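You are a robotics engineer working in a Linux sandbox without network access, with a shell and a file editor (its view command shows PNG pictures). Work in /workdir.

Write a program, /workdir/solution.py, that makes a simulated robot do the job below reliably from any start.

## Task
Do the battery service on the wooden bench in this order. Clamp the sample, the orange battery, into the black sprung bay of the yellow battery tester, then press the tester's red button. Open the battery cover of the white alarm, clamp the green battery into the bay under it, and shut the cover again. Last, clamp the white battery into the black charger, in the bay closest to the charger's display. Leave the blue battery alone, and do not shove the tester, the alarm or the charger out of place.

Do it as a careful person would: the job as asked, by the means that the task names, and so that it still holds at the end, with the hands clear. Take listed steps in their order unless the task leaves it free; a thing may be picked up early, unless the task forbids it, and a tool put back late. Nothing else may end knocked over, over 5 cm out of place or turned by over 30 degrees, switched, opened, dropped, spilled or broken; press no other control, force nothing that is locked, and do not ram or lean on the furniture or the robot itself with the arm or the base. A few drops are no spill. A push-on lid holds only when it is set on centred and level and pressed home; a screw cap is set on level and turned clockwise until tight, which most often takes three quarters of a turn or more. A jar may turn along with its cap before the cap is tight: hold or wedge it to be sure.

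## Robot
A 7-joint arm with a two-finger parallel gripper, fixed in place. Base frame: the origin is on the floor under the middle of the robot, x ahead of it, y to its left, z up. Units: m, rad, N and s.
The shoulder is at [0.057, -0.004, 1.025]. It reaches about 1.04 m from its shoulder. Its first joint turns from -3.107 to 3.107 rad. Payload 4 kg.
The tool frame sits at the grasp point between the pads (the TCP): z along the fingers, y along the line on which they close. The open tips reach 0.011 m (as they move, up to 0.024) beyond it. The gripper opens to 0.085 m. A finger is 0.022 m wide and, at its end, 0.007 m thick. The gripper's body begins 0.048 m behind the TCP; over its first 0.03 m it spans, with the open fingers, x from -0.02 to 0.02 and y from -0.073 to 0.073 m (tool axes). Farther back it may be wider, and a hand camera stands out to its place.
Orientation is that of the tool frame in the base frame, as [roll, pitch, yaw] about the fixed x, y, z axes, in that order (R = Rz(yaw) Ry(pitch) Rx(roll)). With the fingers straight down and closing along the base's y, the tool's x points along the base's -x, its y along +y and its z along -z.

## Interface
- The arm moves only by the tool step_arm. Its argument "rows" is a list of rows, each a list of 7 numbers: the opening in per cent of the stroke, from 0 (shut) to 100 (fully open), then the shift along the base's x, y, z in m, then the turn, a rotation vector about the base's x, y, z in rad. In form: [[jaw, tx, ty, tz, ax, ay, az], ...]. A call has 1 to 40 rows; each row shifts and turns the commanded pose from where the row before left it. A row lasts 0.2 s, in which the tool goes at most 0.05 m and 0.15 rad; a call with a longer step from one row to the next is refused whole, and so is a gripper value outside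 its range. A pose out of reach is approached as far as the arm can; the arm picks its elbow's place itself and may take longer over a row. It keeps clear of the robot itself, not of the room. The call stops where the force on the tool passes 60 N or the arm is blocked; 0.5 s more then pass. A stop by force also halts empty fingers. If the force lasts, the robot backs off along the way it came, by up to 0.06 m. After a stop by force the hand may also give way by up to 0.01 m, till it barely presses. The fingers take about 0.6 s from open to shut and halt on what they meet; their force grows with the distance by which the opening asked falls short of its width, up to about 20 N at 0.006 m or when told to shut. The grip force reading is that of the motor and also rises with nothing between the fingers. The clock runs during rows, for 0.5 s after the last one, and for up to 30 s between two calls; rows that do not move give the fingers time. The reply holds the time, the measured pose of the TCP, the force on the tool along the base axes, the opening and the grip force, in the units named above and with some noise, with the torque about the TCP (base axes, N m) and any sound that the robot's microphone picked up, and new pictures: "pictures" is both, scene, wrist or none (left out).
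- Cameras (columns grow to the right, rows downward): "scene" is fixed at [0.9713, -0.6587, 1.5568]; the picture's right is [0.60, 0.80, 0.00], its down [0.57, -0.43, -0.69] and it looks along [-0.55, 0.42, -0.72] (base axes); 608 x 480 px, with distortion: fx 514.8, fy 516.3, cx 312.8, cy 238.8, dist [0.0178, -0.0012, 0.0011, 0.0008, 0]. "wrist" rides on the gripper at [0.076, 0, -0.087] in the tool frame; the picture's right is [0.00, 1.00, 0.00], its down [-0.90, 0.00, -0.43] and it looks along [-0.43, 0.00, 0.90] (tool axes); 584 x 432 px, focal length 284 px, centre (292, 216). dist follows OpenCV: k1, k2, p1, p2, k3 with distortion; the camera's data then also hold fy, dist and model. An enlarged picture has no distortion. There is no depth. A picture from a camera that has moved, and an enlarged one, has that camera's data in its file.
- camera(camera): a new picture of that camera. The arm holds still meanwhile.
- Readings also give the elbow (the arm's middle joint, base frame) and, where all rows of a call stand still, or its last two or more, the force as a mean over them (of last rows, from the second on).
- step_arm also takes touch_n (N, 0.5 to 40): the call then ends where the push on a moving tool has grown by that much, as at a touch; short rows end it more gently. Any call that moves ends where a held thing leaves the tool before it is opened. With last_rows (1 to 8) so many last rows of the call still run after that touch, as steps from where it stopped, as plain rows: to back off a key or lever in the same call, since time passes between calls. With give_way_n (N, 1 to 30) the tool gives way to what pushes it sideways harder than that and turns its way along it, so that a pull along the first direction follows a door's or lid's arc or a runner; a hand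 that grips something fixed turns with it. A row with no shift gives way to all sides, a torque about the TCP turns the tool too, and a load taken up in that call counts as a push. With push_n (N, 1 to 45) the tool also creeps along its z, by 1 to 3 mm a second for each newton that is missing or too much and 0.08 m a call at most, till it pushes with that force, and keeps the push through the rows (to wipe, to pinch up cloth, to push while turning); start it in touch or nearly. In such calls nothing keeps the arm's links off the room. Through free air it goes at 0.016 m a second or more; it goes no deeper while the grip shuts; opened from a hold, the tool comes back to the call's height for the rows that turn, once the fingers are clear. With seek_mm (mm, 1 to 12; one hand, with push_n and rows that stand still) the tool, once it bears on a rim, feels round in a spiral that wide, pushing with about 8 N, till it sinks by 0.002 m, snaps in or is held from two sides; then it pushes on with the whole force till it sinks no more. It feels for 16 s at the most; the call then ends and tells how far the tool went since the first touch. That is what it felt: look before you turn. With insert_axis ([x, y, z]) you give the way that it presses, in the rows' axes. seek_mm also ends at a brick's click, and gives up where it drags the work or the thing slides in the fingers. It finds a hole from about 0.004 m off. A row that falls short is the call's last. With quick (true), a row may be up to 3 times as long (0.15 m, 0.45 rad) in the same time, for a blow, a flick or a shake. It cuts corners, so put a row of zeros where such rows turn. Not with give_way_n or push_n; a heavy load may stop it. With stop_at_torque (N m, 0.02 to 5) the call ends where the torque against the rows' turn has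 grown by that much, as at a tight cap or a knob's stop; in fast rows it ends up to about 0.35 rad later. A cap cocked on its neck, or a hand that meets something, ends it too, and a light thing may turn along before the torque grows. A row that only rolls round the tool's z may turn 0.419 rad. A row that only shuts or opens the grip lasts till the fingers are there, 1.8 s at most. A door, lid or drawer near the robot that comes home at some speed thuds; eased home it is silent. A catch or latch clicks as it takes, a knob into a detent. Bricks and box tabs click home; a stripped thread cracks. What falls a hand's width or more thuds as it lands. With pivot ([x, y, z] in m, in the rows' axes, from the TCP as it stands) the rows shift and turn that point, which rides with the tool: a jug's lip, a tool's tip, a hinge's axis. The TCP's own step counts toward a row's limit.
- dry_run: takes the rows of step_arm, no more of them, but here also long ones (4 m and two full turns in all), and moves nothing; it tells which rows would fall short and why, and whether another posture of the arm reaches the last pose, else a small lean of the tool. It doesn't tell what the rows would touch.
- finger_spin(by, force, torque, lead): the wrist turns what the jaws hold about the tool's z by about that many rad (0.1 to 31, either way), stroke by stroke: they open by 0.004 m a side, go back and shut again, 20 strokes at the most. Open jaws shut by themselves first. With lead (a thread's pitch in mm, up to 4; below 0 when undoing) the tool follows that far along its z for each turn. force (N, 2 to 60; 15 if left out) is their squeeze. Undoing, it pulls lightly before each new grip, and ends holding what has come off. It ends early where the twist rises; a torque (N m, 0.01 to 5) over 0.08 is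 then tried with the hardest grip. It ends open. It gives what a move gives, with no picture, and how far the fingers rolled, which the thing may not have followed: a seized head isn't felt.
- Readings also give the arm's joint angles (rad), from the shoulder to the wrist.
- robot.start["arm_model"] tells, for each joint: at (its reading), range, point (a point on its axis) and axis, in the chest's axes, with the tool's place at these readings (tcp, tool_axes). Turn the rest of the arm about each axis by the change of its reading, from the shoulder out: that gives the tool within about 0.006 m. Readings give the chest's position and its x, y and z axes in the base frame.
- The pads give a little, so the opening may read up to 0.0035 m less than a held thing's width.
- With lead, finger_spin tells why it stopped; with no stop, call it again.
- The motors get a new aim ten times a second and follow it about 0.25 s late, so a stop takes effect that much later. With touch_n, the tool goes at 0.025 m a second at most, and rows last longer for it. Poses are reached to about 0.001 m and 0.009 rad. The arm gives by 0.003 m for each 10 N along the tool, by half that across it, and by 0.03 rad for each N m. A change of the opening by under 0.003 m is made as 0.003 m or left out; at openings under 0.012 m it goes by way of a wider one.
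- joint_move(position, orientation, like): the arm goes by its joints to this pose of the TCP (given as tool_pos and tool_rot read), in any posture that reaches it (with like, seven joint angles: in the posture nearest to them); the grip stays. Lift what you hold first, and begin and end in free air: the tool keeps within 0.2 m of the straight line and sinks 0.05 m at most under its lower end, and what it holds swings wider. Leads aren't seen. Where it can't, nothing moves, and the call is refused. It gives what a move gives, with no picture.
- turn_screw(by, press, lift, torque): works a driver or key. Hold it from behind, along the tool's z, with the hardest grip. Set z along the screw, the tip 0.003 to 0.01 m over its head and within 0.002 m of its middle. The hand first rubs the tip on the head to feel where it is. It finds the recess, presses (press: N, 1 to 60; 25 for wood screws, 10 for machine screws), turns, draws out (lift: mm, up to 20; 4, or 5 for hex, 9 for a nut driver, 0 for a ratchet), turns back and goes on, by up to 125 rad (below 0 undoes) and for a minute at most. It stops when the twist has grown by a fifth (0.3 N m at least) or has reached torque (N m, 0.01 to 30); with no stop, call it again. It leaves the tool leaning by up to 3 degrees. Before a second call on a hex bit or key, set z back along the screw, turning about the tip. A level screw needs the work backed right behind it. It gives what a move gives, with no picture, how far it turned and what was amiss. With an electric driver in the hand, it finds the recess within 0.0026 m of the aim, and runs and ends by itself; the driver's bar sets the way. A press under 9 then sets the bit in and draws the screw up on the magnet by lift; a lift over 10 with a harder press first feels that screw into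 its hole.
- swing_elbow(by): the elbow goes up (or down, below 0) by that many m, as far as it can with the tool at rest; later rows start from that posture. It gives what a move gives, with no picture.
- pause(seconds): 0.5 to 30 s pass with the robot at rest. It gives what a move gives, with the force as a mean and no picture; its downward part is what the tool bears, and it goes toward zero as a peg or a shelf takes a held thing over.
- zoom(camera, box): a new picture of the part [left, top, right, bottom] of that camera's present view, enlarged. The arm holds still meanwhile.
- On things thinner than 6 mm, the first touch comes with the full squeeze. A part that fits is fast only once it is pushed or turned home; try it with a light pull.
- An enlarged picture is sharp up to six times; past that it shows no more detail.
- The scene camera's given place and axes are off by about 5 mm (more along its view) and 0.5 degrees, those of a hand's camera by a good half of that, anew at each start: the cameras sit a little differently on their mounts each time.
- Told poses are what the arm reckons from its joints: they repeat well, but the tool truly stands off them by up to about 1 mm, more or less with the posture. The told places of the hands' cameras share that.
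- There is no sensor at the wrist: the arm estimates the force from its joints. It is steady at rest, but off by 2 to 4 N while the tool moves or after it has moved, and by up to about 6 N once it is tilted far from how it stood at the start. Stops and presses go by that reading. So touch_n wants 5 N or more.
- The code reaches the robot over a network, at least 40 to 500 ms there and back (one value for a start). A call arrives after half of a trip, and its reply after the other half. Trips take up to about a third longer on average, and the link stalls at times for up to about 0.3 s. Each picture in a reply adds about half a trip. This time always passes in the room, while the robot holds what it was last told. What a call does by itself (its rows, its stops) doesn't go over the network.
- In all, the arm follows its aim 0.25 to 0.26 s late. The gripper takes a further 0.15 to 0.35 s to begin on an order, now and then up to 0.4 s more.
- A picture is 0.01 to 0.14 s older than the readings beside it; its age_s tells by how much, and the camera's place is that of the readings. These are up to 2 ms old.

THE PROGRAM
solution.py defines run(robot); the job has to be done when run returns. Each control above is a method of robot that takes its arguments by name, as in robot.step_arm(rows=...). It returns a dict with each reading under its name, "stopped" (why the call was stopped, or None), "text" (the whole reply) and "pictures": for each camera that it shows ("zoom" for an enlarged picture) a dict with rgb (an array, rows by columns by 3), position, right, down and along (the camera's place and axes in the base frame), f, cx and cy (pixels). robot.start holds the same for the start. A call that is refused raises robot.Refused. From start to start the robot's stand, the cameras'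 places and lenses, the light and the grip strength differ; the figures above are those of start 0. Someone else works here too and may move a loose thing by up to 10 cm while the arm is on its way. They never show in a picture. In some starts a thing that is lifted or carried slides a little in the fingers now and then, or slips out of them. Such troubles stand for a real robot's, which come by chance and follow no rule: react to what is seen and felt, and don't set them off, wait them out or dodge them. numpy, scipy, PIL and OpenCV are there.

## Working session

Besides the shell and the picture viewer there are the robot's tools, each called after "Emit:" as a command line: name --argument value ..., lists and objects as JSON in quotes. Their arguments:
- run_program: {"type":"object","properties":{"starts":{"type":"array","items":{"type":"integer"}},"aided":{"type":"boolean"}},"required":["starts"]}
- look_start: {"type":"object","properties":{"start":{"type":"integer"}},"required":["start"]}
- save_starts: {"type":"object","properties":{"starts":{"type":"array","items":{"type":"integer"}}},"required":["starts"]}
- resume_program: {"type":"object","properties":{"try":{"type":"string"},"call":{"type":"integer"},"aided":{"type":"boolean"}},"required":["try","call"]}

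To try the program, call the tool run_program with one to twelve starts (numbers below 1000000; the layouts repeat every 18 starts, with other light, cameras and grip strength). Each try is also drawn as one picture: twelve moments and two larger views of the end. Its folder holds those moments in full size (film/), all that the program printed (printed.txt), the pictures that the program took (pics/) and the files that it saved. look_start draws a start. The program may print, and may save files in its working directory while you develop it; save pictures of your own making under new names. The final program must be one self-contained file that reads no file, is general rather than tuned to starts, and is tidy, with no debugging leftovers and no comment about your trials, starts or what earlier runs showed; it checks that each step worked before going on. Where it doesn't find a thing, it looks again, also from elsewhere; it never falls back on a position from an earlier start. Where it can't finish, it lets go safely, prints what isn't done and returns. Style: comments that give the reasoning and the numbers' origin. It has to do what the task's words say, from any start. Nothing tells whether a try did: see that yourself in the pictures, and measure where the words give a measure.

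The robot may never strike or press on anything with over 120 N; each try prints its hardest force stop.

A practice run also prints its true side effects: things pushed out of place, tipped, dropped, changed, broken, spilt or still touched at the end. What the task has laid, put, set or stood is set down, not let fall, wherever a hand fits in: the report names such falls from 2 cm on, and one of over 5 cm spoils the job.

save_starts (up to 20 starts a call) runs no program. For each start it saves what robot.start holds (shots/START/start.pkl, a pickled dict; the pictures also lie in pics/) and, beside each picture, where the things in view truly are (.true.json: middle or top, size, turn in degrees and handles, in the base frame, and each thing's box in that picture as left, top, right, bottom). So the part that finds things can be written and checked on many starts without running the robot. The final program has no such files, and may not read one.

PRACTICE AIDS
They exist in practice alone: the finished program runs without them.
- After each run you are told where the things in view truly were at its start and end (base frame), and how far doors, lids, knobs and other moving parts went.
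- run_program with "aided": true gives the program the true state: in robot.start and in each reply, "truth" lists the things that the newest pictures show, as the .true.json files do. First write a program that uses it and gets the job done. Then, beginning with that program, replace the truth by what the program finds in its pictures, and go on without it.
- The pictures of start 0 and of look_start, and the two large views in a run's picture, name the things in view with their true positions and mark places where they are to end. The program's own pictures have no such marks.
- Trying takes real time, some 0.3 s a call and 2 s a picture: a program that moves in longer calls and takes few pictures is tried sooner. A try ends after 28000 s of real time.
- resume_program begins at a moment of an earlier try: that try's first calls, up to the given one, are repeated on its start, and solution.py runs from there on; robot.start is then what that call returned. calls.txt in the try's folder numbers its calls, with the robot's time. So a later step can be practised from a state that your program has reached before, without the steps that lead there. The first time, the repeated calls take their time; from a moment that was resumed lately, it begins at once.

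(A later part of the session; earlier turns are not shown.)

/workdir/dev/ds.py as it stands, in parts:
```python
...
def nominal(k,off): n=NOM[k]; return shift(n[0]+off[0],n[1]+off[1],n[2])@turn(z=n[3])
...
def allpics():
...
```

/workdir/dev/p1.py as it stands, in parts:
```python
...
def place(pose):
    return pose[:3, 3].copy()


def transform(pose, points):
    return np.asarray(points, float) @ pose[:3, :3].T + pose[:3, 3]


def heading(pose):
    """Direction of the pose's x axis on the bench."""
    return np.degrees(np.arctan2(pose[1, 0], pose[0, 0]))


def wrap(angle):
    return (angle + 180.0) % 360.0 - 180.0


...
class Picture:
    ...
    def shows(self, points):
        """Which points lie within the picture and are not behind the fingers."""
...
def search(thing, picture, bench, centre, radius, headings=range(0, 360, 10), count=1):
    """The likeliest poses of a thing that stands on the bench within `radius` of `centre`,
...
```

```bash
cd /workdir; cat dev/p2.py; cat dev/dbg.py; cat dev/t2.py
```

```text
# ------------------------------------------------------------------------------ the arm

class Arm:
    """Moves the fingertips. Their frame is the tool frame, shifted to the ends of the fingers."""

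    TO_TIPS = shift(0, 0, 24.5)   # nearly shut, the fingers end this far beyond the TCP
    STROKE = 85.0
    WRIST = 334.0                 # from the tips back to the wrist joint, by the arm model
    NEAREST, FARTHEST = 280.0, 720.0  # wrist to shoulder, inside the limits of the elbow

    def __init__(self, robot):
        self.robot = robot
        self.note(robot.start)
        self.asked = min(self.opening, self.STROKE)
        self.shoulder = 1000 * np.add(robot.start["chest position"], robot.start["arm_model"]["point"][1])

    def note(self, reply):
        tool = shift(*np.multiply(reply["tool_pos"], 1000))
        tool[:3, :3] = Rotation.from_euler("xyz", reply["tool_rot"]).as_matrix()
        self.tips = tool @ self.TO_TIPS
        self.opening = 1000 * reply["gripper_width"]
        self.clicked = "click" in reply["text"]
        return reply

    def bearing(self, pose):
        """Direction from the shoulder to a pose."""
        x, y, _ = place(pose) - self.shoulder
        return np.degrees(np.arctan2(y, x))

    def stretch(self, pose):
        return np.linalg.norm(transform(pose, (0, 0, -self.WRIST)) - self.shoulder)

    def lean(self, pose, about=None, axis=None):
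        """The pose, turned no more than the arm's reach needs about a level axis through `about`."""
        about = place(pose) if about is None else about
        if axis is None:
            axis = turn(z=self.bearing(pose))[:3, 1]
        options = (shift(*about) @ turn(*(sign * angle * axis)) @ shift(*-about) @ pose
                   for angle in range(41) for sign in (1, -1))
        return next((p for p in options if self.NEAREST <= self.stretch(p) <= self.FARTHEST), pose)

    def follow(self, poses, pace=30.0, touch=None):
        """Goes through the poses in straight lines, `pace` mm to a row at most. With `touch` it
        stops once the push has grown by so many N. Tells whether it got to the end."""
        rows, last = [], self.tips
        for pose in poses:
            spin = Rotation.from_matrix(pose[:3, :3] @ last[:3, :3].T).as_rotvec()
            way = place(pose @ inverse(self.TO_TIPS)) - place(last @ inverse(self.TO_TIPS))
            count = int(max(1, np.ceil(np.linalg.norm(way) / pace), np.ceil(np.linalg.norm(spin) / 0.12)))
            rows += [[100 * self.asked / self.STROKE, *(way / count / 1000), *(spin / count)]] * count
            last = pose
        options = {} if touch is None else {"touch_n": touch}
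        for first in range(0, len(rows), 40):
            reply = self.note(self.robot.step_arm(rows=np.array(rows[first:first + 40]).tolist(), **options))
            if reply["stopped"] or "out of reach" in reply["text"]:
                return False
        return True

    def go(self, pose, **options):
        return self.follow([pose], **options)

    def rise(self, height, **options):
        return self.go(shift(0, 0, height) @ self.tips, **options)

    def settle(self, pose):
        """Friction in the joints leaves up to 1 mm after a move; this takes most of it out."""
        for _ in range(3):
            if not self.go(pose, touch=8.0):
                return False
            if np.linalg.norm(place(pose) - place(self.tips)) < 0.35:
                break
        return True

    def grip(self, opening):
        self.asked = opening
        self.note(self.robot.step_arm(rows=[[100 * opening / self.STROKE, 0, 0, 0, 0, 0, 0]]))

    def travel(self, goal, clear):
        """Goes to a pose on an arc round the shoulder, with the tips at least at the height `clear`.
        The hand turns so that its camera never passes the side towards the shoulder,
        where the last joint has its stop."""
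        start, end = (shift(0, 0, max(0, clear - pose[2, 3])) @ pose for pose in (self.tips, goal))
        outward = [wrap(heading(pose) - self.bearing(pose)) for pose in (start, end)]
        swing = wrap(self.bearing(end) - self.bearing(start))
        spin = swing + outward[1] - outward[0]
        tilt = Rotation.from_matrix((end @ inverse(turn(z=spin) @ start))[:3, :3]).as_rotvec(degrees=True)
        count = int(max(np.linalg.norm(place(end) - place(start)) / 25, (abs(spin) + np.linalg.norm(tilt)) / 6) + 1)
        arms = [transform(turn(z=-self.bearing(pose)), place(pose) - self.shoulder) for pose in (start, end)]
        path = []
        for part in np.linspace(0, 1, count + 1):
            pose = turn(*(part * tilt)) @ turn(z=part * spin) @ start
            pose[:3, 3] = self.shoulder + transform(turn(z=self.bearing(start) + part * swing),
                                                    arms[0] + part * (arms[1] - arms[0]))
            path.append(self.lean(pose))
        return self.follow(path + [goal])

    def unwind(self, poses):
        """Takes the plain posture, elbow up and wrist untwisted, at the first of these poses
        that the joints find a way to."""
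        for pose in poses:
            tool = pose @ inverse(self.TO_TIPS)
            try:
                self.note(self.robot.joint_move(
                    position=(place(tool) / 1000).tolist(),
                    orientation=Rotation.from_matrix(tool[:3, :3]).as_euler("xyz").tolist(),
                    like=[float(np.radians(self.bearing(pose))), 0.2, 0.0, 1.4, 0.0, 1.4, 0.0]))
                return True
            except self.robot.Refused:
                continue
        return False


# ------------------------------------------------------------------------------ finding things

class Eyes:
    """Keeps track of the bench's height and of where things were last seen."""

    LIKENESS, SHARE = 0.5, 0.65  # a true find has over 0.6 and 0.8; look-alikes stay under one of these

    def __init__(self, robot, arm):
        self.robot, self.arm = robot, arm
        self.wide = Picture(robot.camera(camera="wrist")["pictures"]["wrist"])
        self.camera = inverse(arm.tips) @ self.wide.told  # the camera on the hand, as told
        self.mount = np.eye(4)
        self.bench = None
        self.seen = {}

    def picture(self):
        data = self.robot.camera(camera="wrist")["pictures"]["wrist"]
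        return Picture(data, self.mount, (self.arm.tips, self.arm.opening))

    def zoom(self, point, span, hand=True):
        """An enlarged picture that shows at least `span` mm round a point."""
        self.wide.pose = self.arm.tips @ self.camera @ self.mount
        pixel, scale = self.wide.project(point)
        size = np.array(self.wide.rgb.shape[1::-1], float)
        half = size / 2 * np.clip(span * scale / size.min(), 1 / 6, 1)
        pixel = np.clip(pixel, half, size - half)
        data = self.robot.zoom(camera="wrist", box=np.r_[pixel - half, pixel + half].tolist())["pictures"]["zoom"]
        return Picture(data, self.mount, (self.arm.tips, self.arm.opening) if hand else None)

    def identify(self, thing, picture, guess, radius=25.0, rise=0.0):
        """The thing's exact pose if the picture shows it near `guess`, else None.
        `rise` is how far its height may differ from that of the guess."""
        bench = guess[2, 3] - thing.height
        for likeness, rough in search(thing, picture, bench, transform(guess, thing.middle), radius):
            if likeness < self.LIKENESS:
                continue
            fits = [fit(picture, pose, thing.edges(eye_of(picture, pose)), (3, 3, rise, 0, 0, 5))
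                    for pose in ([rough] if isinstance(thing, Cell) else [rough, guess])]
            pose, share = max(fits, key=lambda result: result[1])
            if share >= self.SHARE:
                return pose
        return None

    def measure(self, thing, guess, hand=True):
        pose = self.identify(thing, self.zoom(transform(guess, thing.middle), thing.size + 25, hand), guess)
        if pose is not None:
            self.seen[thing] = pose
        return pose

    def scan(self, thing, picture):
        """Looks for a thing anywhere in a wide picture just taken, and checks the likeliest
        places in enlarged ones."""
        height = picture.pose[2, 3] - self.bench
        centre = transform(picture.pose, (0, 0, height))
        for likeness, guess in search(thing, picture, self.bench, centre, 1.3 * height, count=3):
            if likeness >= self.LIKENESS and self.measure(thing, guess) is not None:
                return True
        return False

    def lookouts(self, interest):
        """Goes through poses high over the near and the far part of the arm's reach, each time
        to the one left that looks nearest to the point that `interest()` gives."""
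        views = []
        for bearing in (0, -30, 30, -60, 60):
            ahead = shift(*self.arm.shoulder) @ turn(z=bearing)
            for radius, pitch, gaze in ((380, 25, 420), (470, 45, 650)):
                views.append((transform(ahead, (gaze, 0, 0)), ahead @ shift(radius, 0, 120) @ DOWN @ turn(y=pitch)))
        while views:
            _, pose = views.pop(np.argmin([np.linalg.norm((gaze - interest())[:2]) for gaze, _ in views]))
            self.arm.travel(pose, pose[2, 3])
            yield self.picture()

    def find_bench(self):
        """Finds the tester, whose size in the picture tells the height of the bench."""
        for picture in self.lookouts(lambda: self.arm.shoulder + (420, 0, 0)):
            guesses = []
            for distance in np.geomspace(250, 750, 12):
                centre = transform(picture.pose, (0, 0, distance))
                guesses += search(TESTER, picture, picture.pose[2, 3] - distance, centre, 1.2 * distance,
                                  range(0, 360, 12))
            likeness, guess = max(guesses, key=lambda result: result[0])
            if likeness < self.LIKENESS:
                continue
            picture = self.zoom(transform(guess, TESTER.middle), TESTER.size + 50)
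            sight = transform(guess, TESTER.middle) - place(picture.pose)
            for factor in (0, 0.03, -0.03, 0.06, -0.06):
                pose = self.identify(TESTER, picture, shift(*(factor * sight)) @ guess, rise=15)
                if pose is not None:
                    self.seen[TESTER], self.bench = pose, pose[2, 3] - TESTER.height
                    return picture, transform(pose, TESTER.middle)
        raise Trouble("the tester was not found")

    def calibrate(self):
        """The camera sits some 3 mm off its told place, and a bay leaves a cell 1.3 mm of play.
        Looks at the tester from several sides and finds the mounting that makes the looks agree."""
        for _ in range(3):
            self.mount = np.eye(4)
            sightings = [self.find_bench()]
            tester = self.seen[TESTER]
            middle = transform(tester, TESTER.middle)
            for aside, pitch in ((0, 25), (-90, 0), (0, 0), (90, 0)):
                self.arm.travel(self.viewpoint(middle, self.arm.bearing(tester) + aside, 75, pitch), self.bench + 70)
                picture = self.zoom(middle, TESTER.size + 25)
                pose = self.identify(TESTER, picture, tester, rise=10)
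                if pose is None:
                    break
                sightings.append((picture, transform(pose, TESTER.middle)))
            else:
                self.mount, middle = mount_from(sightings)
                spread = [np.linalg.norm(transform(p.told @ self.mount @ inverse(p.told), point) - middle)
                          for p, point in sightings[1:]]
                if max(spread) < 2.5:  # else the tester was moved meanwhile
                    self.seen[TESTER] = shift(*(middle - transform(tester, TESTER.middle))) @ tester
                    self.bench = self.seen[TESTER][2, 3] - TESTER.height
                    return
        raise Trouble("the looks at the tester do not agree")

    def viewpoint(self, point, direction, gap, pitch=0.0):
        """Tips `gap` mm over a point and 40 mm short of it, so that the fingers hide nothing."""
        pose = shift(*point) @ turn(z=direction) @ DOWN @ turn(y=pitch) @ shift(-40, 0, -gap)
        return self.arm.lean(pose, about=point)

    def survey(self, things):
        """Looks from one lookout after another until all these things have been seen: first where
        they were lost, or else round the things that are known."""
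        lost = [self.seen.pop(thing) for thing in things if thing in self.seen]
        for picture in self.lookouts(lambda: np.mean([place(p) for p in lost or self.seen.values()], axis=0)):
            things = [thing for thing in things if not self.scan(thing, picture)]
            if not things:
                return
        raise Trouble("not found: " + ", ".join(thing.name for thing in things))

    def find(self, thing, gap, clear, aside=0.0):
        """Goes to look at a thing from close by, along its x axis turned by `aside`, and gives its
        pose. It may have been moved, so the hand follows until it stands where it was expected.
        Glare can wash out a display; a second look is taken at another angle."""
        if thing not in self.seen:
            self.survey([thing])
        misses = 0
        for _ in range(10):
            guess = self.seen[thing]
            pitch = (0, 14, -12)[misses % 3]
            self.arm.travel(self.viewpoint(transform(guess, thing.middle), heading(guess) + aside,
                                           gap + abs(pitch), pitch), clear)
            pose = self.measure(thing, guess)
            if pose is None:
                misses += 1
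                if not self.scan(thing, self.picture()) and misses % 3 == 0:
                    self.survey([thing])
            elif np.linalg.norm(place(pose) - place(guess)) < 15 and abs(wrap(heading(pose) - heading(guess))) < 20:
                return pose
        raise Trouble(f"the {thing.name} is never where it was just seen")


# ================= development hooks (never part of the final program)
import pickle as _pk, time as _time, sys as _sys
np.set_printoptions(precision=1, suppress=True, linewidth=200)
_LOG = open('log.txt', 'w')
def L(*a): print(*a, file=_LOG); _LOG.flush()
class Spy:
    def __init__(s, robot):
        s.r = robot; s.start = robot.start; s.Refused = robot.Refused; s.n = 0; s.truth = {}; s.cells = []; s.take(robot.start)
    def take(s, r):
        if r.get('truth') is not None and r.get('pictures'):
            s.cells = [t for t in r['truth'] if t['name'] == 'rechargeable battery']
            s.truth.update({t['name']: t for t in r['truth']})
    def __getattr__(s, name):
        f = getattr(s.r, name)
        def call(**k):
            s.n += 1
            fr = _sys._getframe(1); st = []
            while fr and len(st) < 4: st.append(fr.f_code.co_name); fr = fr.f_back
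            try: r = f(**k)
            except s.Refused as e:
                L(s.n, name, 'REFUSED', str(e)[:150]); raise
            s.take(r); s.last = r
            if name in ('zoom', 'camera'): L(s.n, name, '<'.join(st)); return r
            t = [l for l in r['text'].split('\n') if l.split(':')[0] not in ('clock','tool_pos','tool_rot','force','torque','gripper_width','finger_force','joint angles','elbow','chest position','chest axes') and not l.startswith('joints allow')]
            tip = np.array(r['tool_pos']) * 1000 + 24.5 * Rotation.from_euler('xyz', r['tool_rot']).as_matrix()[:, 2]
            L(s.n, '<'.join(x for x in st if x not in ('follow', 'go')), f"t{r['clock']:.0f}", tip, 'F', np.array(r['force']), f"w{r['gripper_width']*1000:.1f}", 'q', np.array(r['joint angles'])[[2, 3, 5, 6]], ' | '.join(t)[:170])
            return r
        return call
_BAY = {'tester': 'battery tester bay', 'alarm': 'alarm battery bay', 'charger': 'charger front bay'}
def six(m): return np.r_[m[:3, 3], Rotation.from_matrix(m[:3, :3]).as_rotvec(degrees=True)]
_fit, _search, _identify = fit, search, Eyes.identify
def fit(*a, **k):
    p, q = _fit(*a, **k)
    if _sys._getframe(1).f_code.co_name not in ('cover_angle', '<listcomp>x'): L('      fit', place(p), round(heading(p), 1), round(q, 2))
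    return p, q
def search(thing, *a, **k):
    r = _search(thing, *a, **k)
    if _sys._getframe(1).f_code.co_name != 'find_bench': L('      search', thing.name, [(round(l, 2), *place(p).round().tolist(), round(heading(p))) for l, p in r])
    return r
def _id(self, thing, *a, **k):
    p = _identify(self, thing, *a, **k); r = self.robot
    if p is not None:
        if isinstance(thing, Cell) and r.cells:
            t = min(r.cells, key=lambda t: np.linalg.norm(np.array(t['centre']) * 1000 - place(p)))
            L('      ERR', thing.name, place(p) - np.array(t['centre']) * 1000, round(wrap(heading(p) - t['yaw'] - 90), 1))
        elif _BAY.get(thing.name) in r.truth:
            t = r.truth[_BAY[thing.name]]; L('      ERR', thing.name, place(p) - np.array(t['top']) * 1000, round(wrap(heading(p) - t['yaw']), 1))
    return p
Eyes.identify = _id

GRIP = shift(0, 0, -4) @ DOWN @ turn(y=8) @ shift(10, 0, 0)
def tcell(robot, near, frame=None):
    t = min(robot.cells, key=lambda t: np.linalg.norm(np.array(t['centre']) * 1000 - near))
    c = np.array(t['centre']) * 1000
    return (c if frame is None else transform(inverse(frame), c)), t['yaw'], t.get('tilt')
def tbay(robot, dev):
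    t = robot.truth[_BAY[dev.name]]; return shift(*np.array(t['top']) * 1000) @ turn(z=t['yaw'])
def pick(robot, arm, eyes, cell):
    pose = eyes.find(cell, 45, eyes.bench + 90); arm.grip(24)
    tips = pose @ inverse(GRIP)
    arm.go(shift(0, 0, 18) @ tips); pose = eyes.measure(cell, pose, hand=False); tips = pose @ inverse(GRIP)
    arm.settle(shift(0, 0, 18) @ tips)
    arm.go(shift(0, 0, 2) @ tips, touch=6); arm.go(shift(0, 0, -14) @ tips, pace=1.0, touch=6)
    L('TOUCH rel', six(inverse(tips) @ arm.tips), 'abs', arm.tips[2, 3]); print('touch', round(arm.tips[2, 3] - tips[2, 3], 1), round(arm.tips[2, 3], 1), round(eyes.bench, 1))
    tips[2, 3] = arm.tips[2, 3] + 2.0
    arm.settle(tips); arm.grip(0); arm.rise(45)
def inhand(robot, arm, eyes, cell):
    g = arm.tips @ GRIP; pic = eyes.zoom(place(g), 60, hand=False)
    a, q = fit(pic, g, cell.edges(eye_of(pic, g), True, 6), (3, 2, 0, 0, 0, 0))
    b, q2 = fit(pic, g, cell.edges(eye_of(pic, g), True, 6), (3, 2, 2, 0, 4, 0))
    L('INHAND', six(inverse(g) @ a), round(q, 2), six(inverse(g) @ b), round(q2, 2), 'truth', tcell(robot, place(g), g))
    return inverse(arm.tips) @ a
def lay(robot, arm, eyes, cell, dev):
    bay = eyes.find(dev, 50, eyes.bench + 60); grip = inhand(robot, arm, eyes, cell)
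    rest = bay @ shift(-1.5, 0, 12.6) @ turn(y=11)
    up = shift(0, 0, 30)
    tips = inverse(up) @ arm.lean(up @ rest @ inverse(grip), place(up @ rest), rest[:3, 0])
    x, y = np.meshgrid((-10, 10), np.r_[np.linspace(-14, -7, 15), np.linspace(7, 14, 15)])
    ends = transform(inverse(bay) @ tips, np.stack([x, y, 0 * x], -1))
    lift = max(0, 8.8 - ends[abs(ends[..., 1]) < 10.5][:, 2].min()); tips = shift(0, 0, lift) @ tips
    L('LAY lift', lift, 'lean', np.degrees(np.arccos(-tips[2, 2])))
    arm.go(shift(0, 0, 30 - lift) @ tips); arm.settle(shift(0, 0, 9 - lift) @ tips)
    arm.go(tips, pace=1.5, touch=6); L('  off', six(inverse(bay) @ arm.tips)[:3] - six(inverse(bay) @ tips)[:3])
    eyes.zoom(place(bay), 90); L('  down', tcell(robot, place(bay), tbay(robot, dev)), six(inverse(bay) @ tbay(robot, dev)))
    arm.go(shift(*3.0 * bay[:3, 0]) @ arm.tips, pace=1.0); eyes.zoom(place(bay), 90); L('  slid', tcell(robot, place(bay), tbay(robot, dev)), six(inverse(bay) @ tbay(robot, dev)))
    arm.grip(18.5); arm.go(arm.tips @ shift(0, 0, -30), pace=6)
def clamp(robot, arm, eyes, cell, dev, force=20):
    old = eyes.seen[dev]; bay = eyes.find(dev, 50, eyes.bench + 60); eyes.zoom(place(bay), 70)
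    L('  laid', tcell(robot, place(bay), tbay(robot, dev)), 'moved', six(inverse(old) @ bay))
    arm.grip(7)
    centre = transform(bay, (-9, 0, 7.2)); up = shift(0, 0, 22)
    tips = inverse(up) @ arm.lean(up @ bay @ shift(-9, 0, 13.5) @ DOWN, centre + (0, 0, 22), bay[:3, 0])
    arm.go(shift(0, 0, 22) @ tips); arm.settle(shift(0, 0, 14) @ tips)
    for i in range(12):
        arm.note(robot.step_arm(rows=[[7 / .85, 0, 0, -0.001, 0, 0, 0]] * 3))
        F = bay[:3, :3].T @ robot.last['force']
        L('   press', six(inverse(bay) @ arm.tips) - six(inverse(bay) @ tips), 'F', F)
        if F[2] > force: break
    arm.rise(60, pace=8)
    old = bay; bay = eyes.find(dev, 50, eyes.bench + 60); eyes.zoom(place(bay), 70)
    L('  pressed', tcell(robot, place(bay), tbay(robot, dev)), 'moved', six(inverse(old) @ bay)); print(dev.name, tcell(robot, place(bay), tbay(robot, dev)))
def button(robot, arm, eyes):
    bay = eyes.seen[TESTER]; arm.grip(0)
    tips = bay @ shift(*TESTER_BUTTON[:3]) @ DOWN
    arm.go(shift(0, 0, 30) @ tips); arm.settle(shift(0, 0, 4) @ tips)
    for i in range(12):
        arm.note(robot.step_arm(rows=[[0, 0, 0, -0.0015, 0, 0, 0]]))
        F = bay[:3, :3].T @ robot.last['force']; eyes.zoom(transform(bay, (0, -38, 0)), 90)
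        L('   button', six(inverse(bay) @ arm.tips) - six(inverse(bay) @ tips), 'F', F, {k: v for k, v in robot.truth.get('battery tester test button', {}).items() if k in ('at', 'slid', 'joint', 'open', 'opened')})
        if F[2] > 15: break
    arm.rise(60, pace=8); eyes.find(TESTER, 50, eyes.bench + 60); L(robot.truth.get('battery tester test button'))
def run(robot):
    robot = Spy(robot); arm = Arm(robot); eyes = Eyes(robot, arm)
    z = max(arm.tips[2, 3], arm.shoulder[2] + 100) - arm.shoulder[2]
    opts = [shift(*arm.shoulder) @ turn(z=b) @ shift(r, 0, z) @ DOWN for b in (0, -25, 25, -50) for r in (380, 450)]
    ok = arm.unwind(opts)
    eyes.calibrate(); print('cal', six(eyes.mount), round(eyes.bench, 1), robot.n)
    eyes.survey([ALARM, CHARGER, ORANGE_CELL, GREEN_CELL, WHITE_CELL]); print('survey', robot.n, robot.last['clock'])
    for cell, dev in ((ORANGE_CELL, TESTER), (WHITE_CELL, CHARGER)):
        pick(robot, arm, eyes, cell); inhand(robot, arm, eyes, cell); lay(robot, arm, eyes, cell, dev); clamp(robot, arm, eyes, cell, dev)
        if dev is TESTER: button(robot, arm, eyes)
```

```bash
cd /workdir/dev; cat data.py ds.py tv5.py mont.py; ls ../runs; ls ../runs/010_start0 ../runs/010_start0/pics; cat ../runs/010_start0/log.txt | tail -60
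```

```text
import pickle, numpy as np, cv2, glob
def load(s):
    return pickle.load(open(f'/workdir/runs/008_start{s}/log.pkl','rb'))
STARTS=[0,2,3,5,6,8,9,11,14,16]
def bytag(L): return {e['tag']:e for e in L}
def save(name,rgb): cv2.imwrite(name,np.ascontiguousarray(rgb[...,::-1]))
def mont(name,imgs,cols,scale=1.0,labels=None):
    h=max(i.shape[0] for i in imgs); w=max(i.shape[1] for i in imgs)
    rows=(len(imgs)+cols-1)//cols
    M=np.zeros((rows*h,cols*w,3),np.uint8)
    for k,i in enumerate(imgs):
        i=np.ascontiguousarray(i if i.ndim==3 else np.dstack([i]*3)).astype(np.uint8).copy()
        if labels: cv2.putText(i,str(labels[k]),(4,18),0,0.6,(255,0,255),2)
        M[k//cols*h:k//cols*h+i.shape[0],k%cols*w:k%cols*w+i.shape[1]]=i
    if scale!=1: M=cv2.resize(M,None,fx=scale,fy=scale,interpolation=cv2.INTER_AREA)
    save(name,M)
import json
def loadpic(path):
    d=json.load(open(path.replace('.png','.json'))); d={k:(np.array(v) if isinstance(v,list) else v) for k,v in d.items()}
    d['rgb']=cv2.imread(path)[...,::-1].copy(); return d
from tv3 import *
import p1,re
OFF={0:(0,0),1:(-106,35.5),2:(-71,0)}
STAND={s:0 for s in (0,3,6)}; 
def stand(s):
    import json
    d=pickle.load(open(f'/workdir/shots/{s%18}/start.pkl','rb'))
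    return s
NOM={'tester':(553,-72,866,45),'alarm':(457,-520.7,862,-135),'charger':(749.3,-445.7,870,-135),'orange':(519,-273,857.2,-135),'green':(364,-329,857.2,45),'white':(442,-195,857.2,-135)}
def nominal(k,off): n=NOM[k]; return shift(n[0]+off[0],n[1]+off[1],n[2])@turn(z=n[3])
CAM=shift(76,0,-111.5); CAM[:3,:3]=np.array([[0,1,0],[-0.903,0,-0.43],[-0.43,0,0.903]]).T
def runpic(f,opening=85,hand=True):
    P=Picture(loadpic(f)); 
    if hand: P.hand=(P.told@inverse(CAM),opening)
    return P
RUNS={'009_start1':OFF[1],'009_start13':OFF[1],'010_start0':OFF[0]}
def allpics():
    for r,off in RUNS.items():
        for f in sorted(glob.glob(f'../runs/{r}/pics/*.png')):
            if 'scene' in f or re.search('/00[01]_',f): continue
            yield f,runpic(f),off
    for s in STARTS:
        T=bytag(load(s)); off=T['over']['dev']['tester']['c'][:2]*1000-NOM['tester'][:2]
        for t,e in T.items():
            if t.startswith('over') or t in('tester0','tester2','alarm0','charger0','charger1','orange_near','green_near','white_near'): yield f'{s}:{t}',pic(e,hand=t.startswith('over')),off
from ds import *
acc={k:[] for k in TH}
for f,P,off in allpics():
    if P.f<400: continue
    for k,th in TH.items():
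        t=nominal(k,off); b=th.marks[0]
        x,y=np.meshgrid(np.arange(-b.width/2-7,b.width/2+7,0.5)+b.x,np.arange(-b.depth/2-7,b.depth/2+7,0.5)+b.y); pts=np.stack([x,y,0*x+b.z],-1)
        if P.shows(transform(t,pts[::8,::8])).mean()<0.97: continue
        t,q=fit(P,t,th.edges(eye_of(P,t)),(3,3,0,0,0,4),(5,3,2,1))
        if q<0.7: continue
        c=P.colours(transform(t,pts)); w=np.median(P.rgb.reshape(-1,3)[(lambda v:(v[:,0]>v[:,1]*1.1)&(v[:,1]>v[:,2]*1.25)&(v[:,1]<v[:,2]*2.2))(P.rgb.reshape(-1,3))],0)
        acc[k].append(c/w*WOOD)
out=[]
for k,th in TH.items():
    m=np.median(acc[k],0); b=th.marks[0]; x,y=np.meshgrid(np.arange(-b.width/2-7,b.width/2+7,0.5)+b.x,np.arange(-b.depth/2-7,b.depth/2+7,0.5)+b.y); lab=np.full(x.shape,-1); img=np.full(m.shape,WOOD,float)
    for i,mk in enumerate(th.marks):
        u,v=(x-mk.x)/mk.width,(y-mk.y)/mk.depth; z=(np.hypot(u,v) if mk.round else np.maximum(abs(u),abs(v)))<0.5; lab[z]=i; img[z]=mk.colour
    print(k,len(acc[k]),[np.median(m[lab==i],0).round().astype(int).tolist() for i in range(-1,len(th.marks))])
    out.append(np.clip(np.vstack([m[::-1],img[::-1]]),0,255))
mont('/tmp/a.png',out,6,1.2)
import sys
from PIL import Image, ImageDraw
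out=sys.argv[1]; cols=int(sys.argv[2]); fs=sys.argv[3:]
ims=[Image.open(f).convert('RGB') for f in fs]
w=max(i.size[0] for i in ims); h=max(i.size[1] for i in ims)
M=Image.new('RGB',(w*cols,h*((len(ims)+cols-1)//cols)))
for i,im in enumerate(ims):
    M.paste(im,(w*(i%cols),h*(i//cols)))
    ImageDraw.Draw(M).text((w*(i%cols)+3,h*(i//cols)+3),'/'.join(fs[i].split('/')[-3:]),fill=(0,255,255))
M.save(out)
002_start0
003_start1
004_start1
005_start1
006_start0
007_start0
008_start0
008_start1
008_start11
008_start13
008_start14
008_start16
008_start2
008_start3
008_start5
008_start6
008_start8
008_start9
009_start1
009_start13
010_start0
../runs/010_start0:
calls.txt
film
film.png
log.txt
pics
printed.txt
solution.py

../runs/010_start0/pics:
000_scene.json
000_scene.png
000_wrist.json
000_wrist.png
001_wrist.json
001_wrist.png
005_wrist.json
005_wrist.png
006_zoom.json
006_zoom.png
009_zoom.json
009_zoom.png
012_zoom.json
012_zoom.png
014_zoom.json
014_zoom.png
017_zoom.json
017_zoom.png
020_wrist.json
020_wrist.png
021_zoom.json
021_zoom.png
022_zoom.json
022_zoom.png
023_zoom.json
023_zoom.png
024_zoom.json
024_zoom.png
026_zoom.json
026_zoom.png
027_zoom.json
027_zoom.png
029_zoom.json
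029_zoom.png
031_wrist.json
031_wrist.png
032_zoom.json
032_zoom.png
033_zoom.json
033_zoom.png
035_zoom.json
035_zoom.png
036_zoom.json
036_zoom.png
037_zoom.json
037_zoom.png
040_wrist.json
040_wrist.png
041_zoom.json
041_zoom.png
042_zoom.json
042_zoom.png
043_zoom.json
043_zoom.png
046_wrist.json
046_wrist.png
047_zoom.json
047_zoom.png
049_wrist.json
049_wrist.png
050_zoom.json
050_zoom.png
051_zoom.json
051_zoom.png
052_zoom.json
052_zoom.png
055_wrist.json
055_wrist.png
056_zoom.json
056_zoom.png
057_zoom.json
057_zoom.png
058_zoom.json
058_zoom.png
060_wrist.json
060_wrist.png
061_zoom.json
061_zoom.png
063_zoom.json
063_zoom.png
064_zoom.json
064_zoom.png
066_wrist.json
066_wrist.png
067_zoom.json
067_zoom.png
068_zoom.json
068_zoom.png
069_zoom.json
069_zoom.png
072_wrist.json
072_wrist.png
073_zoom.json
073_zoom.png
074_zoom.json
074_zoom.png
075_zoom.json
075_zoom.png
077_wrist.json
077_wrist.png
078_zoom.json
078_zoom.png
079_zoom.json
079_zoom.png
080_zoom.json
080_zoom.png
      search charger [(0.1, 729.0, -279.0, 870.0, -110)]
42 zoom zoom<measure<scan<survey
      search charger [(0.06, 663.0, -227.0, 870.0, -10)]
43 travel<lookouts<survey t87 [ 527.2   -4.5 1145.5] F [ 1.7 -1.8 -1.4] w85.3 q [-0.2  1.9  0.6  0.1] 
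44 camera picture<lookouts<survey<run
      search charger [(0.57, 664.0, 261.0, 870.0, 50), (0.56, 717.0, 315.0, 870.0, 50), (0.55, 779.0, 376.0, 870.0, 50)]
45 zoom zoom<measure<scan<survey
      search charger [(0.57, 666.0, 263.0, 870.0, 50)]
      fit [665.7 266.7 869.5] 44.5 0.29
      fit [665.6 266.7 869.5] 44.6 0.29
46 zoom zoom<measure<scan<survey
      search charger [(0.57, 705.0, 305.0, 870.0, 40)]
      fit [704.6 305.4 869.5] 44.9 0.28
      fit [716.  315.9 869.5] 46.7 0.19
47 zoom zoom<measure<scan<survey
      search charger [(0.57, 762.0, 361.0, 870.0, 50)]
      fit [760.6 361.6 869.5] 45.0 0.28
      fit [776.8 377.9 869.5] 45.0 0.28
48 travel<lookouts<survey t92 [ 385.6  185.4 1145.5] F [ 0.5 -0.3  0.6] w85.3 q [-0.4  1.7  1.2  0.2] 
49 camera picture<lookouts<survey<run
      search charger [(0.63, 459.0, -203.0, 870.0, 100), (0.63, 526.0, -238.0, 870.0, -150), (0.62, 847.0, 83.0, 870.0, -60)]
50 zoom zoom<measure<scan<survey
      search charger [(0.07, 474.0, -181.0, 870.0, 130)]
51 zoom zoom<measure<scan<survey
      search charger [(0.05, 520.0, -220.0, 870.0, -70)]
52 zoom zoom<measure<scan<survey
      search charger [(0.16, 854.0, 62.0, 870.0, 130)]
53 travel<lookouts<survey t95 [ 464.6  230.4 1144.6] F [ 0.4 -1.2 -2.4] w85.3 q [-0.4  1.9  0.6  0.2] 
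54 camera picture<lookouts<survey<run
      search charger [(0.58, 679.0, -132.0, 870.0, -160), (0.58, 976.0, -74.0, 870.0, -170), (0.57, 1077.0, 396.0, 870.0, -60)]
55 zoom zoom<measure<scan<survey
      search charger [(0.15, 696.0, -122.0, 870.0, -70)]
56 zoom zoom<measure<scan<survey
      search charger [(0.13, 989.0, -56.0, 870.0, -130)]
57 zoom zoom<measure<scan<survey
      search charger [(0.08, 1067.0, 378.0, 870.0, -130)]
58 travel<lookouts<survey t100 [ 246.9  325.1 1145.3] F [ 0.2 -0.5 -1.5] w85.3 q [-0.6  1.7  1.2  0.3] 
59 camera picture<lookouts<survey<run
      search charger [(0.66, 701.0, 236.0, 870.0, -130), (0.6, 512.0, 25.0, 870.0, 130), (0.59, 585.0, 36.0, 870.0, -120)]
60 zoom zoom<measure<scan<survey
      search charger [(0.64, 708.0, 241.0, 870.0, -120)]
      fit [705.5 243.  869.5] -134.8 0.37
      fit [699.8 237.2 869.5] -134.5 0.28
61 zoom zoom<measure<scan<survey
      search charger [(0.07, 518.0, 44.0, 870.0, 100)]
62 zoom zoom<measure<scan<survey
      search charger [(0.11, 586.0, 62.0, 870.0, -140)]
63 travel<lookouts<survey t104 [ 292.7  402.1 1144.4] F [-0.2 -0.4 -2.2] w85.3 q [-0.6  1.9  0.7  0.4] 
64 camera picture<lookouts<survey<run
      search charger [(0.63, 659.0, 189.0, 870.0, -140), (0.61, 709.0, 235.0, 870.0, -140), (0.61, 843.0, 351.0, 870.0, -140)]
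65 zoom zoom<measure<scan<survey
      search charger [(0.62, 662.0, 187.0, 870.0, -140)]
      fit [662.4 187.4 869.5] -140.0 0.0
      fit [656.5 191.7 869.5] -135.0 0.3
66 zoom zoom<measure<scan<survey
      search charger [(0.59, 710.0, 228.0, 870.0, -140)]
      fit [710.4 227.7 869.5] -140.0 0.02
      fit [708.5 235.4 869.5] -140.0 0.0
67 zoom zoom<measure<scan<survey
      search charger [(0.14, 845.0, 349.0, 870.0, -140)]
```

View /workdir/start0/pics/000_scene.png

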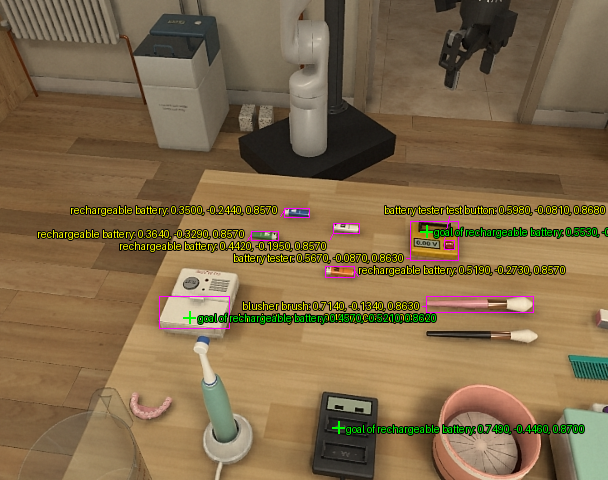

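```bash
cd /workdir/dev; cat tv3.py | head -40; head -45 ../runs/010_start0/log.txt | cut -c1-220; python tv5.py
```

```text
from tv2 import *
def overlay(P,pose,ed,reach=1.0,k=2):
    im=cv2.resize(np.clip(P.rgb,0,255).astype(np.uint8),None,fx=k,fy=k,interpolation=cv2.INTER_CUBIC)
    px=P.project(transform(pose,ed.points))[0]; t,n,f=nearest_edges(P,pose,ed,reach)
    for a,b,o in zip(px,t,f):
        cv2.circle(im,tuple(np.round((a+0.5)*k*16-8).astype(int)),24,(0,255,255),-1,cv2.LINE_AA,4)
        if o: cv2.circle(im,tuple(np.round((b+0.5)*k*16-8).astype(int)),16,(255,0,0),-1,cv2.LINE_AA,4)
    return im
if __name__=='__main__':
  C={}
  for s in STARTS:
    T=bytag(load(s)); m,p=calib(T,['over_tester','tester0','tester1','tester2','tester3']); C[s]=m; m2,_=calib(T,['tester0','tester1','tester2','tester3'])
    print(s,six(m),six(m2),p-transform(truth(T['over'],'tester'),TESTER.middle))
  pickle.dump(C,open('cal.pkl','wb'))
  T=bytag(load(3)); m=C[3]; out=[]
  for k in ('orange','green','white'):
    e=T[k+'_near']; P=pic(e,m,False); t=truth(e,k); b,q=fit(P,t,TH[k].edges(eye_of(P,t)),(3,3,0,0,0,4)); print(err(b,t),q)
    out.append(overlay(P,b,TH[k].edges(eye_of(P,b)))[200:700,200:1000])
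  o2=[]
  for k in ('orange','green','white'):
    e=T[k+'_lift']; P=pic(e,m,False); g=tips(e)@shift(0,0,-4)@DOWN; b,q=fit(P,g,TH[k].edges(eye_of(P,g),True),(3,3,0,0,0,0)); print(six(inverse(g)@b),q)
    o2.append(overlay(P,b,TH[k].edges(eye_of(P,b),True))[100:850,400:800])
  save('/tmp/a.png',np.hstack([cv2.resize(np.vstack(out),(400,750),interpolation=cv2.INTER_AREA)]+o2))
  # true colours
  for k,th in TH.items():
    acc=[]
    for s in STARTS:
        T=bytag(load(s)); e=T['over_'+k] if k!='charger' else T['charger0']; P=pic(e,C[s],False); t=truth(e,k); t,q=fit(P,t,th.edges(eye_of(P,t)),(3,3,0,0,0,4))
        b=th.marks[0]; x,y=np.meshgrid(np.arange(-b.width/2-7,b.width/2+7,0.5)+b.x,np.arange(-b.depth/2-7,b.depth/2+7,0.5)+b.y)
        c=P.colours(transform(t,np.stack([x,y,0*x+b.z],-1))); lab=np.full(x.shape,-1)
        for i,mk in enumerate(th.marks):
            u,v=(x-mk.x)/mk.width,(y-mk.y)/mk.depth; lab[(np.hypot(u,v) if mk.round else np.maximum(abs(u),abs(v)))<0.5]=i
        w=np.median(c[lab==-1],0); acc.append([np.mean(c[lab==i],0)/w*WOOD if (lab==i).any() else w*0 for i in range(len(th.marks))]+[w])
    print(k,np.round(np.median(acc,0)).astype(int).tolist())
1 camera __init__<run<<module><_run_code
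2 unwind<run<<module><_run_code t8 [ 436.7   -4.3 1125.2] F [ 1.6  1.2 -0.2] w85.3 q [-0.   1.4  1.6  0. ] 
3 travel<lookouts<find_bench t10 [ 437.1   -4.1 1144.9] F [ 0.2 -0.9 -0.7] w85.3 q [-0.   1.7  1.2  0. ] 
4 camera picture<lookouts<find_bench<calibrate
5 zoom zoom<find_bench<calibrate<run
      search tester [(0.58, 545.0, -70.0, 881.0, 50)]
      fit [551.1 -71.2 865.6] 45.3 0.9
      fit [551.1 -71.2 865.6] 45.3 0.9
      ERR tester [-1.9  0.8 -0.4] 0.3
6 travel<calibrate<run t25 [498.2 -76.8 916.5] F [-0.6 -0.1  0.3] w85.3 q [0.  2.2 0.4 0.1] 
7 zoom zoom<calibrate<run<<module>
      search tester [(0.65, 550.0, -72.0, 866.0, 50)]
      fit [552.5 -71.  863.6] 45.2 0.97
      fit [552.5 -71.  863.6] 45.2 0.97
      ERR tester [-0.5  1.  -2.4] 0.2
8 travel<calibrate<run t30 [571.8 -46.8 940.5] F [ 0.2 -0.1 -0.9] w85.3 q [ 0.5  1.4  1.2 -1.4] 
9 zoom zoom<calibrate<run<<module>
      search tester [(0.7, 553.0, -71.0, 866.0, 50)]
      fit [554.8 -69.8 864.1] 45.2 1.0
      fit [552.7 -71.8 864.1] 45.2 0.56
      ERR tester [ 1.8  2.2 -1.9] 0.2
10 travel<calibrate<run t34 [526.2 -79.7 941.1] F [ 0.7  0.3 -0.2] w85.3 q [0.1 1.5 1.1 0.1] 
11 zoom zoom<calibrate<run<<module>
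      search tester [(0.74, 550.0, -72.0, 866.0, 50)]
      fit [551.6 -70.6 863.9] 45.0 1.0
      fit [551.6 -70.6 863.9] 45.0 1.0
      ERR tester [-1.4  1.4 -2.1] 0.0
12 travel<calibrate<run t39 [ 560.2 -125.3  941. ] F [ 0.8  0.6 -0.1] w85.3 q [-0.3  1.4  1.2  1.6] 
13 zoom zoom<calibrate<run<<module>
      search tester [(0.68, 551.0, -76.0, 866.0, 50)]
      fit [553.3 -73.9 864.1] 45.0 1.0
      fit [553.3 -73.9 864.1] 45.0 1.0
      ERR tester [ 0.3 -1.9 -1.9] -0.0
14 travel<lookouts<survey t45 [ 437.    -4.5 1144.8] F [ 0.1 -0.4 -1. ] w85.3 q [-0.2  1.7  1.2  0.1] 
15 camera picture<lookouts<survey<run
      search alarm [(0.33, 458.0, -52.0, 862.0, 130), (0.3, 713.0, 209.0, 862.0, 140), (0.29, 350.0, 198.0, 862.0, 0)]
      search charger [(0.64, 419.0, 150.0, 870.0, -90), (0.58, 718.0, 320.0, 870.0, 40), (0.58, 416.0, 219.0, 870.0, -80)]
16 zoom zoom<measure<scan<survey
      search charger [(0.27, 436.0, 170.0, 870.0, 50)]
17 zoom zoom<measure<scan<survey
      search charger [(0.6, 721.0, 322.0, 870.0, 50)]
      fit [719.8 322.8 869.5] 47.3 0.23
      fit [717.5 320.4 869.5] 43.2 0.23
18 zoom zoom<measure<scan<survey
      search charger [(0.28, 418.0, 246.0, 870.0, -160)]
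tester 32 [[149, 115, 72], [186, 134, 34], [57, 41, 21], [121, 86, 22], [32, 27, 21], [146, 147, 116], [94, 56, 38], [161, 49, 45]]
alarm 9 [[139, 106, 70], [216, 198, 167], [65, 58, 47], [131, 121, 106], [33, 47, 20], [66, 21, 15], [146, 133, 108]]
charger 14 [[149, 117, 77], [62, 57, 47], [154, 152, 116], [88, 80, 66], [41, 36, 28]]
orange 20 [[145, 108, 69], [194, 96, 27], [187, 166, 139], [128, 68, 30]]
green 20 [[139, 107, 68], [76, 118, 61], [175, 156, 133], [168, 161, 129]]
white 23 [[140, 108, 70], [212, 200, 178], [188, 175, 154], [126, 118, 106]]
```

View /tmp/a.png

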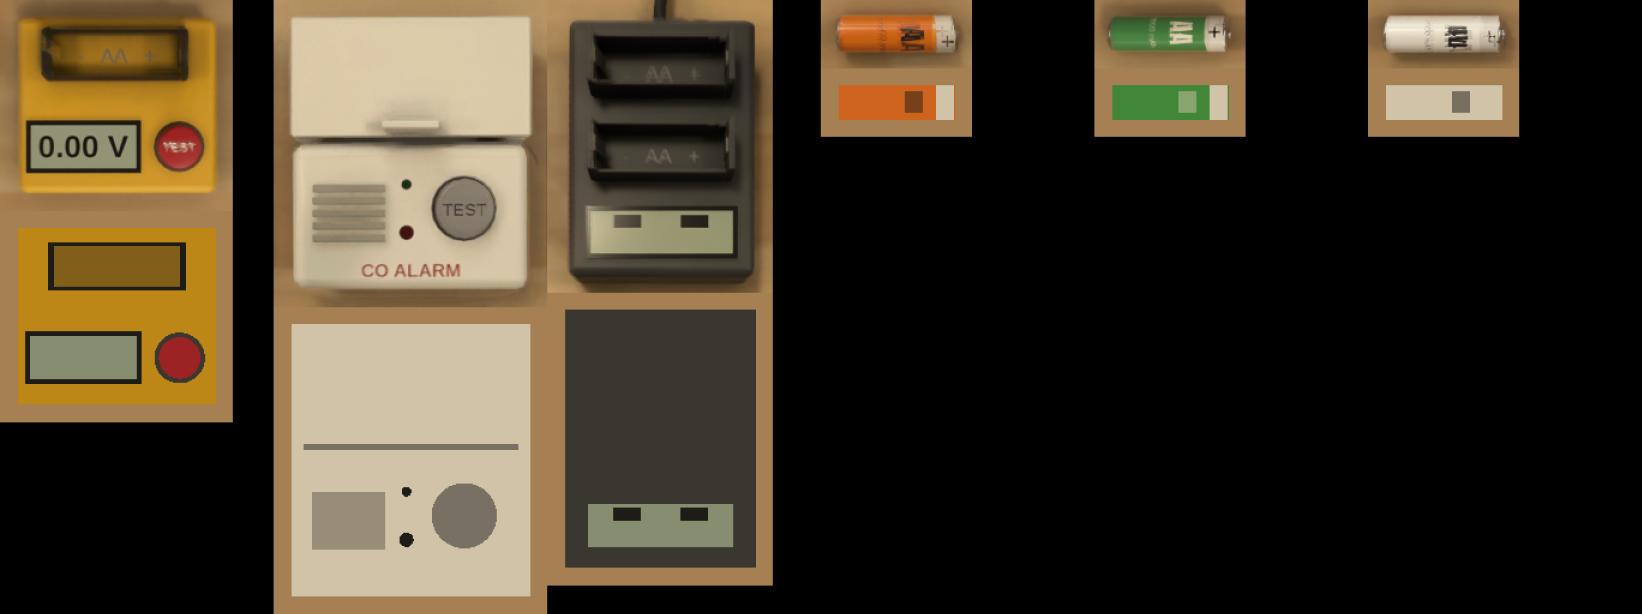

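```bash
cd /workdir/dev; python mont.py /tmp/b.png 3 ../runs/010_start0/pics/{020,031,040}_wrist.png ../runs/010_start0/pics/{032,033,041}_zoom.png
```

```text
(no output)
```

View /tmp/b.png

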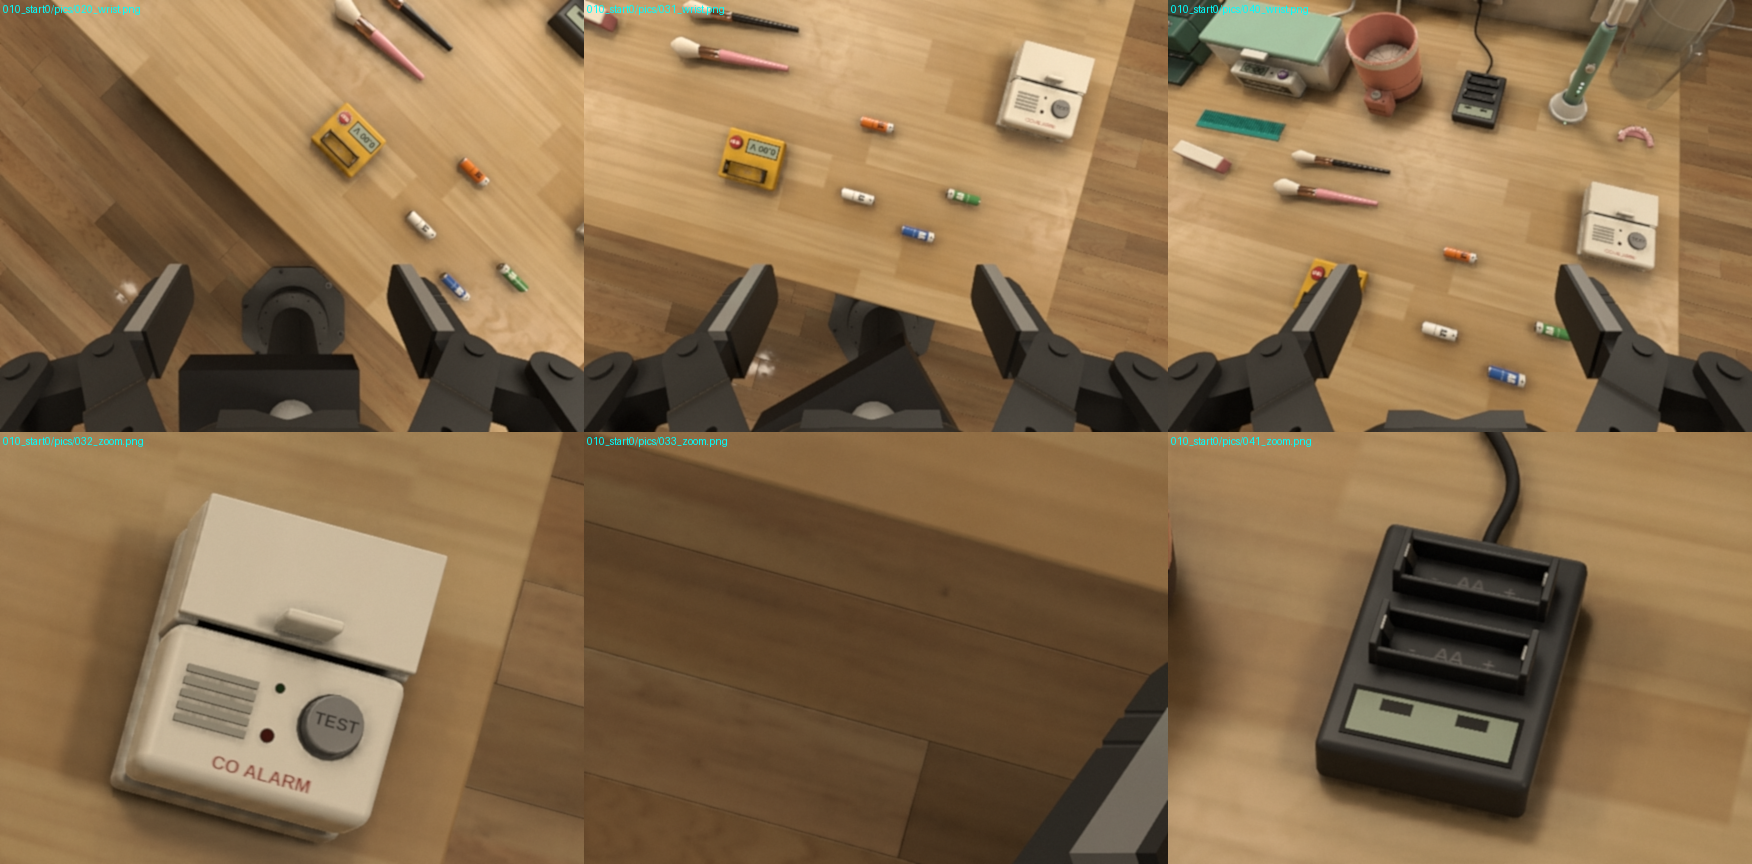

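```bash
cd /workdir/dev; cat > tv6.py <<'E'
from ds import *
import sys
res={k:{'wide':[], 'zoom':[], 'false':[]} for k in TH}
for f,P,off in allpics():
    for k,th in TH.items():
        t=nominal(k,off); b=th.marks[0]
        x,y=np.meshgrid(np.linspace(-b.width/2,b.width/2,7)+b.x,np.linspace(-b.depth/2,b.depth/2,7)+b.y); pts=np.stack([x,y,0*x+b.z],-1)
        vis=P.shows(transform(t,pts)).mean()
        mid=transform(t,th.middle)
        if P.f<400:
            h=P.pose[2,3]-850; c=transform(P.pose,(0,0,h)); r=search(th,P,850,c,1.3*h,count=4)
            ok=[np.linalg.norm(transform(p,th.middle)-mid)<20 for l,p in r]
            if vis>0.97: res[k]['wide'].append((round(r[ok.index(True)][0],2),ok.index(True),round(wrap(heading(r[ok.index(True)][1])-heading(t)))) if any(ok) else (0,9,f))
            res[k]['false'].append(round(max([l for (l,p),o in zip(r,ok) if not o]),2))
        elif vis>0.97:
            l,p=search(th,P,850,mid,25)[0]; res[k]['zoom'].append((round(l,2),round(np.linalg.norm(place(p)-place(t))),round(wrap(heading(p)-heading(t)))))
for k in TH:
    print(k); w=sorted(res[k]['wide'],key=lambda a:a[0]); print('  wide',len(w),w[:5],'med',w[len(w)//2] if w else None); z=sorted(res[k]['zoom']); print('  zoom',len(z),z[:5],'med',z[len(z)//2], 'worst',max(a[1] for a in z),max(abs(a[2]) for a in z)); print('  false',sorted(res[k]['false'])[::-1][:10])
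E
time python tv6.py
```

```text
tester
  wide 9 [(0, 9, '../runs/009_start13/pics/070_wrist.png'), (0.46, 0, 5), (0.58, 0, 5), (0.59, 0, 5), (0.66, 0, 5)] med (0.66, 0, 5)
  zoom 35 [(0.59, 3, -5), (0.64, 3, 5), (0.65, 5, -5), (0.66, 4, -5), (0.68, 1, 5)] med (0.7, 4, 5) worst 8 5
  false [0.36, 0.24, 0.23, 0.23, 0.23, 0.23, 0.23, 0.22, 0.22, 0.22]
alarm
  wide 17 [(0.68, 0, -5), (0.76, 0, 5), (0.76, 0, 5), (0.76, 0, -5), (0.76, 0, -5)] med (0.77, 0, -5)
  zoom 14 [(0.66, 3, -5), (0.66, 3, -5), (0.66, 3, 5), (0.7, 6, -5), (0.74, 2, 5)] med (0.76, 2, 5) worst 6 5
  false [0.59, 0.54, 0.53, 0.51, 0.5, 0.48, 0.46, 0.46, 0.46, 0.43]
charger
  wide 4 [(0, 9, '../runs/009_start1/pics/048_wrist.png'), (0.56, 0, -5), (0.56, 0, -5), (0.58, 0, -5)] med (0.56, 0, -5)
  zoom 14 [(0.41, 2, -5), (0.43, 6, -5), (0.46, 2, -5), (0.47, 4, -5), (0.47, 4, -5)] med (0.48, 7, -5) worst 7 5
  false [0.67, 0.65, 0.65, 0.64, 0.64, 0.63, 0.63, 0.63, 0.62, 0.61]
orange
  wide 19 [(0.62, 0, 5), (0.63, 0, 5), (0.64, 0, 5), (0.65, 0, 5), (0.66, 0, 5)] med (0.69, 0, 5)
  zoom 23 [(0.55, 6, 5), (0.59, 3, 5), (0.6, 3, 5), (0.62, 7, 5), (0.64, 2, 5)] med (0.73, 5, 5) worst 7 5
  false [0.56, 0.56, 0.54, 0.54, 0.54, 0.54, 0.53, 0.51, 0.5, 0.5]
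green
  wide 14 [(0.61, 0, -5), (0.67, 0, 5), (0.68, 0, -5), (0.7, 0, 5), (0.7, 0, -5)] med (0.72, 0, -5)
  zoom 22 [(0.71, 0, 5), (0.72, 1, -5), (0.73, 2, -5), (0.74, 1, 5), (0.74, 3, -5)] med (0.76, 4, 5) worst 7 5
  false [0.69, 0.65, 0.65, 0.64, 0.64, 0.59, 0.58, 0.56, 0.56, 0.56]
white
  wide 18 [(0.6, 1, -5), (0.77, 0, -5), (0.78, 0, 5), (0.8, 0, -5), (0.81, 0, -5)] med (0.83, 0, -5)
  zoom 24 [(0.69, 1, 5), (0.74, 0, -5), (0.74, 2, -5), (0.74, 4, -5), (0.75, 1, -5)] med (0.78, 3, -5) worst 7 5
  false [0.66, 0.64, 0.63, 0.62, 0.62, 0.62, 0.62, 0.61, 0.61, 0.6]
real	9m19.611s
user	8m49.984s
sys	0m34.819s
```

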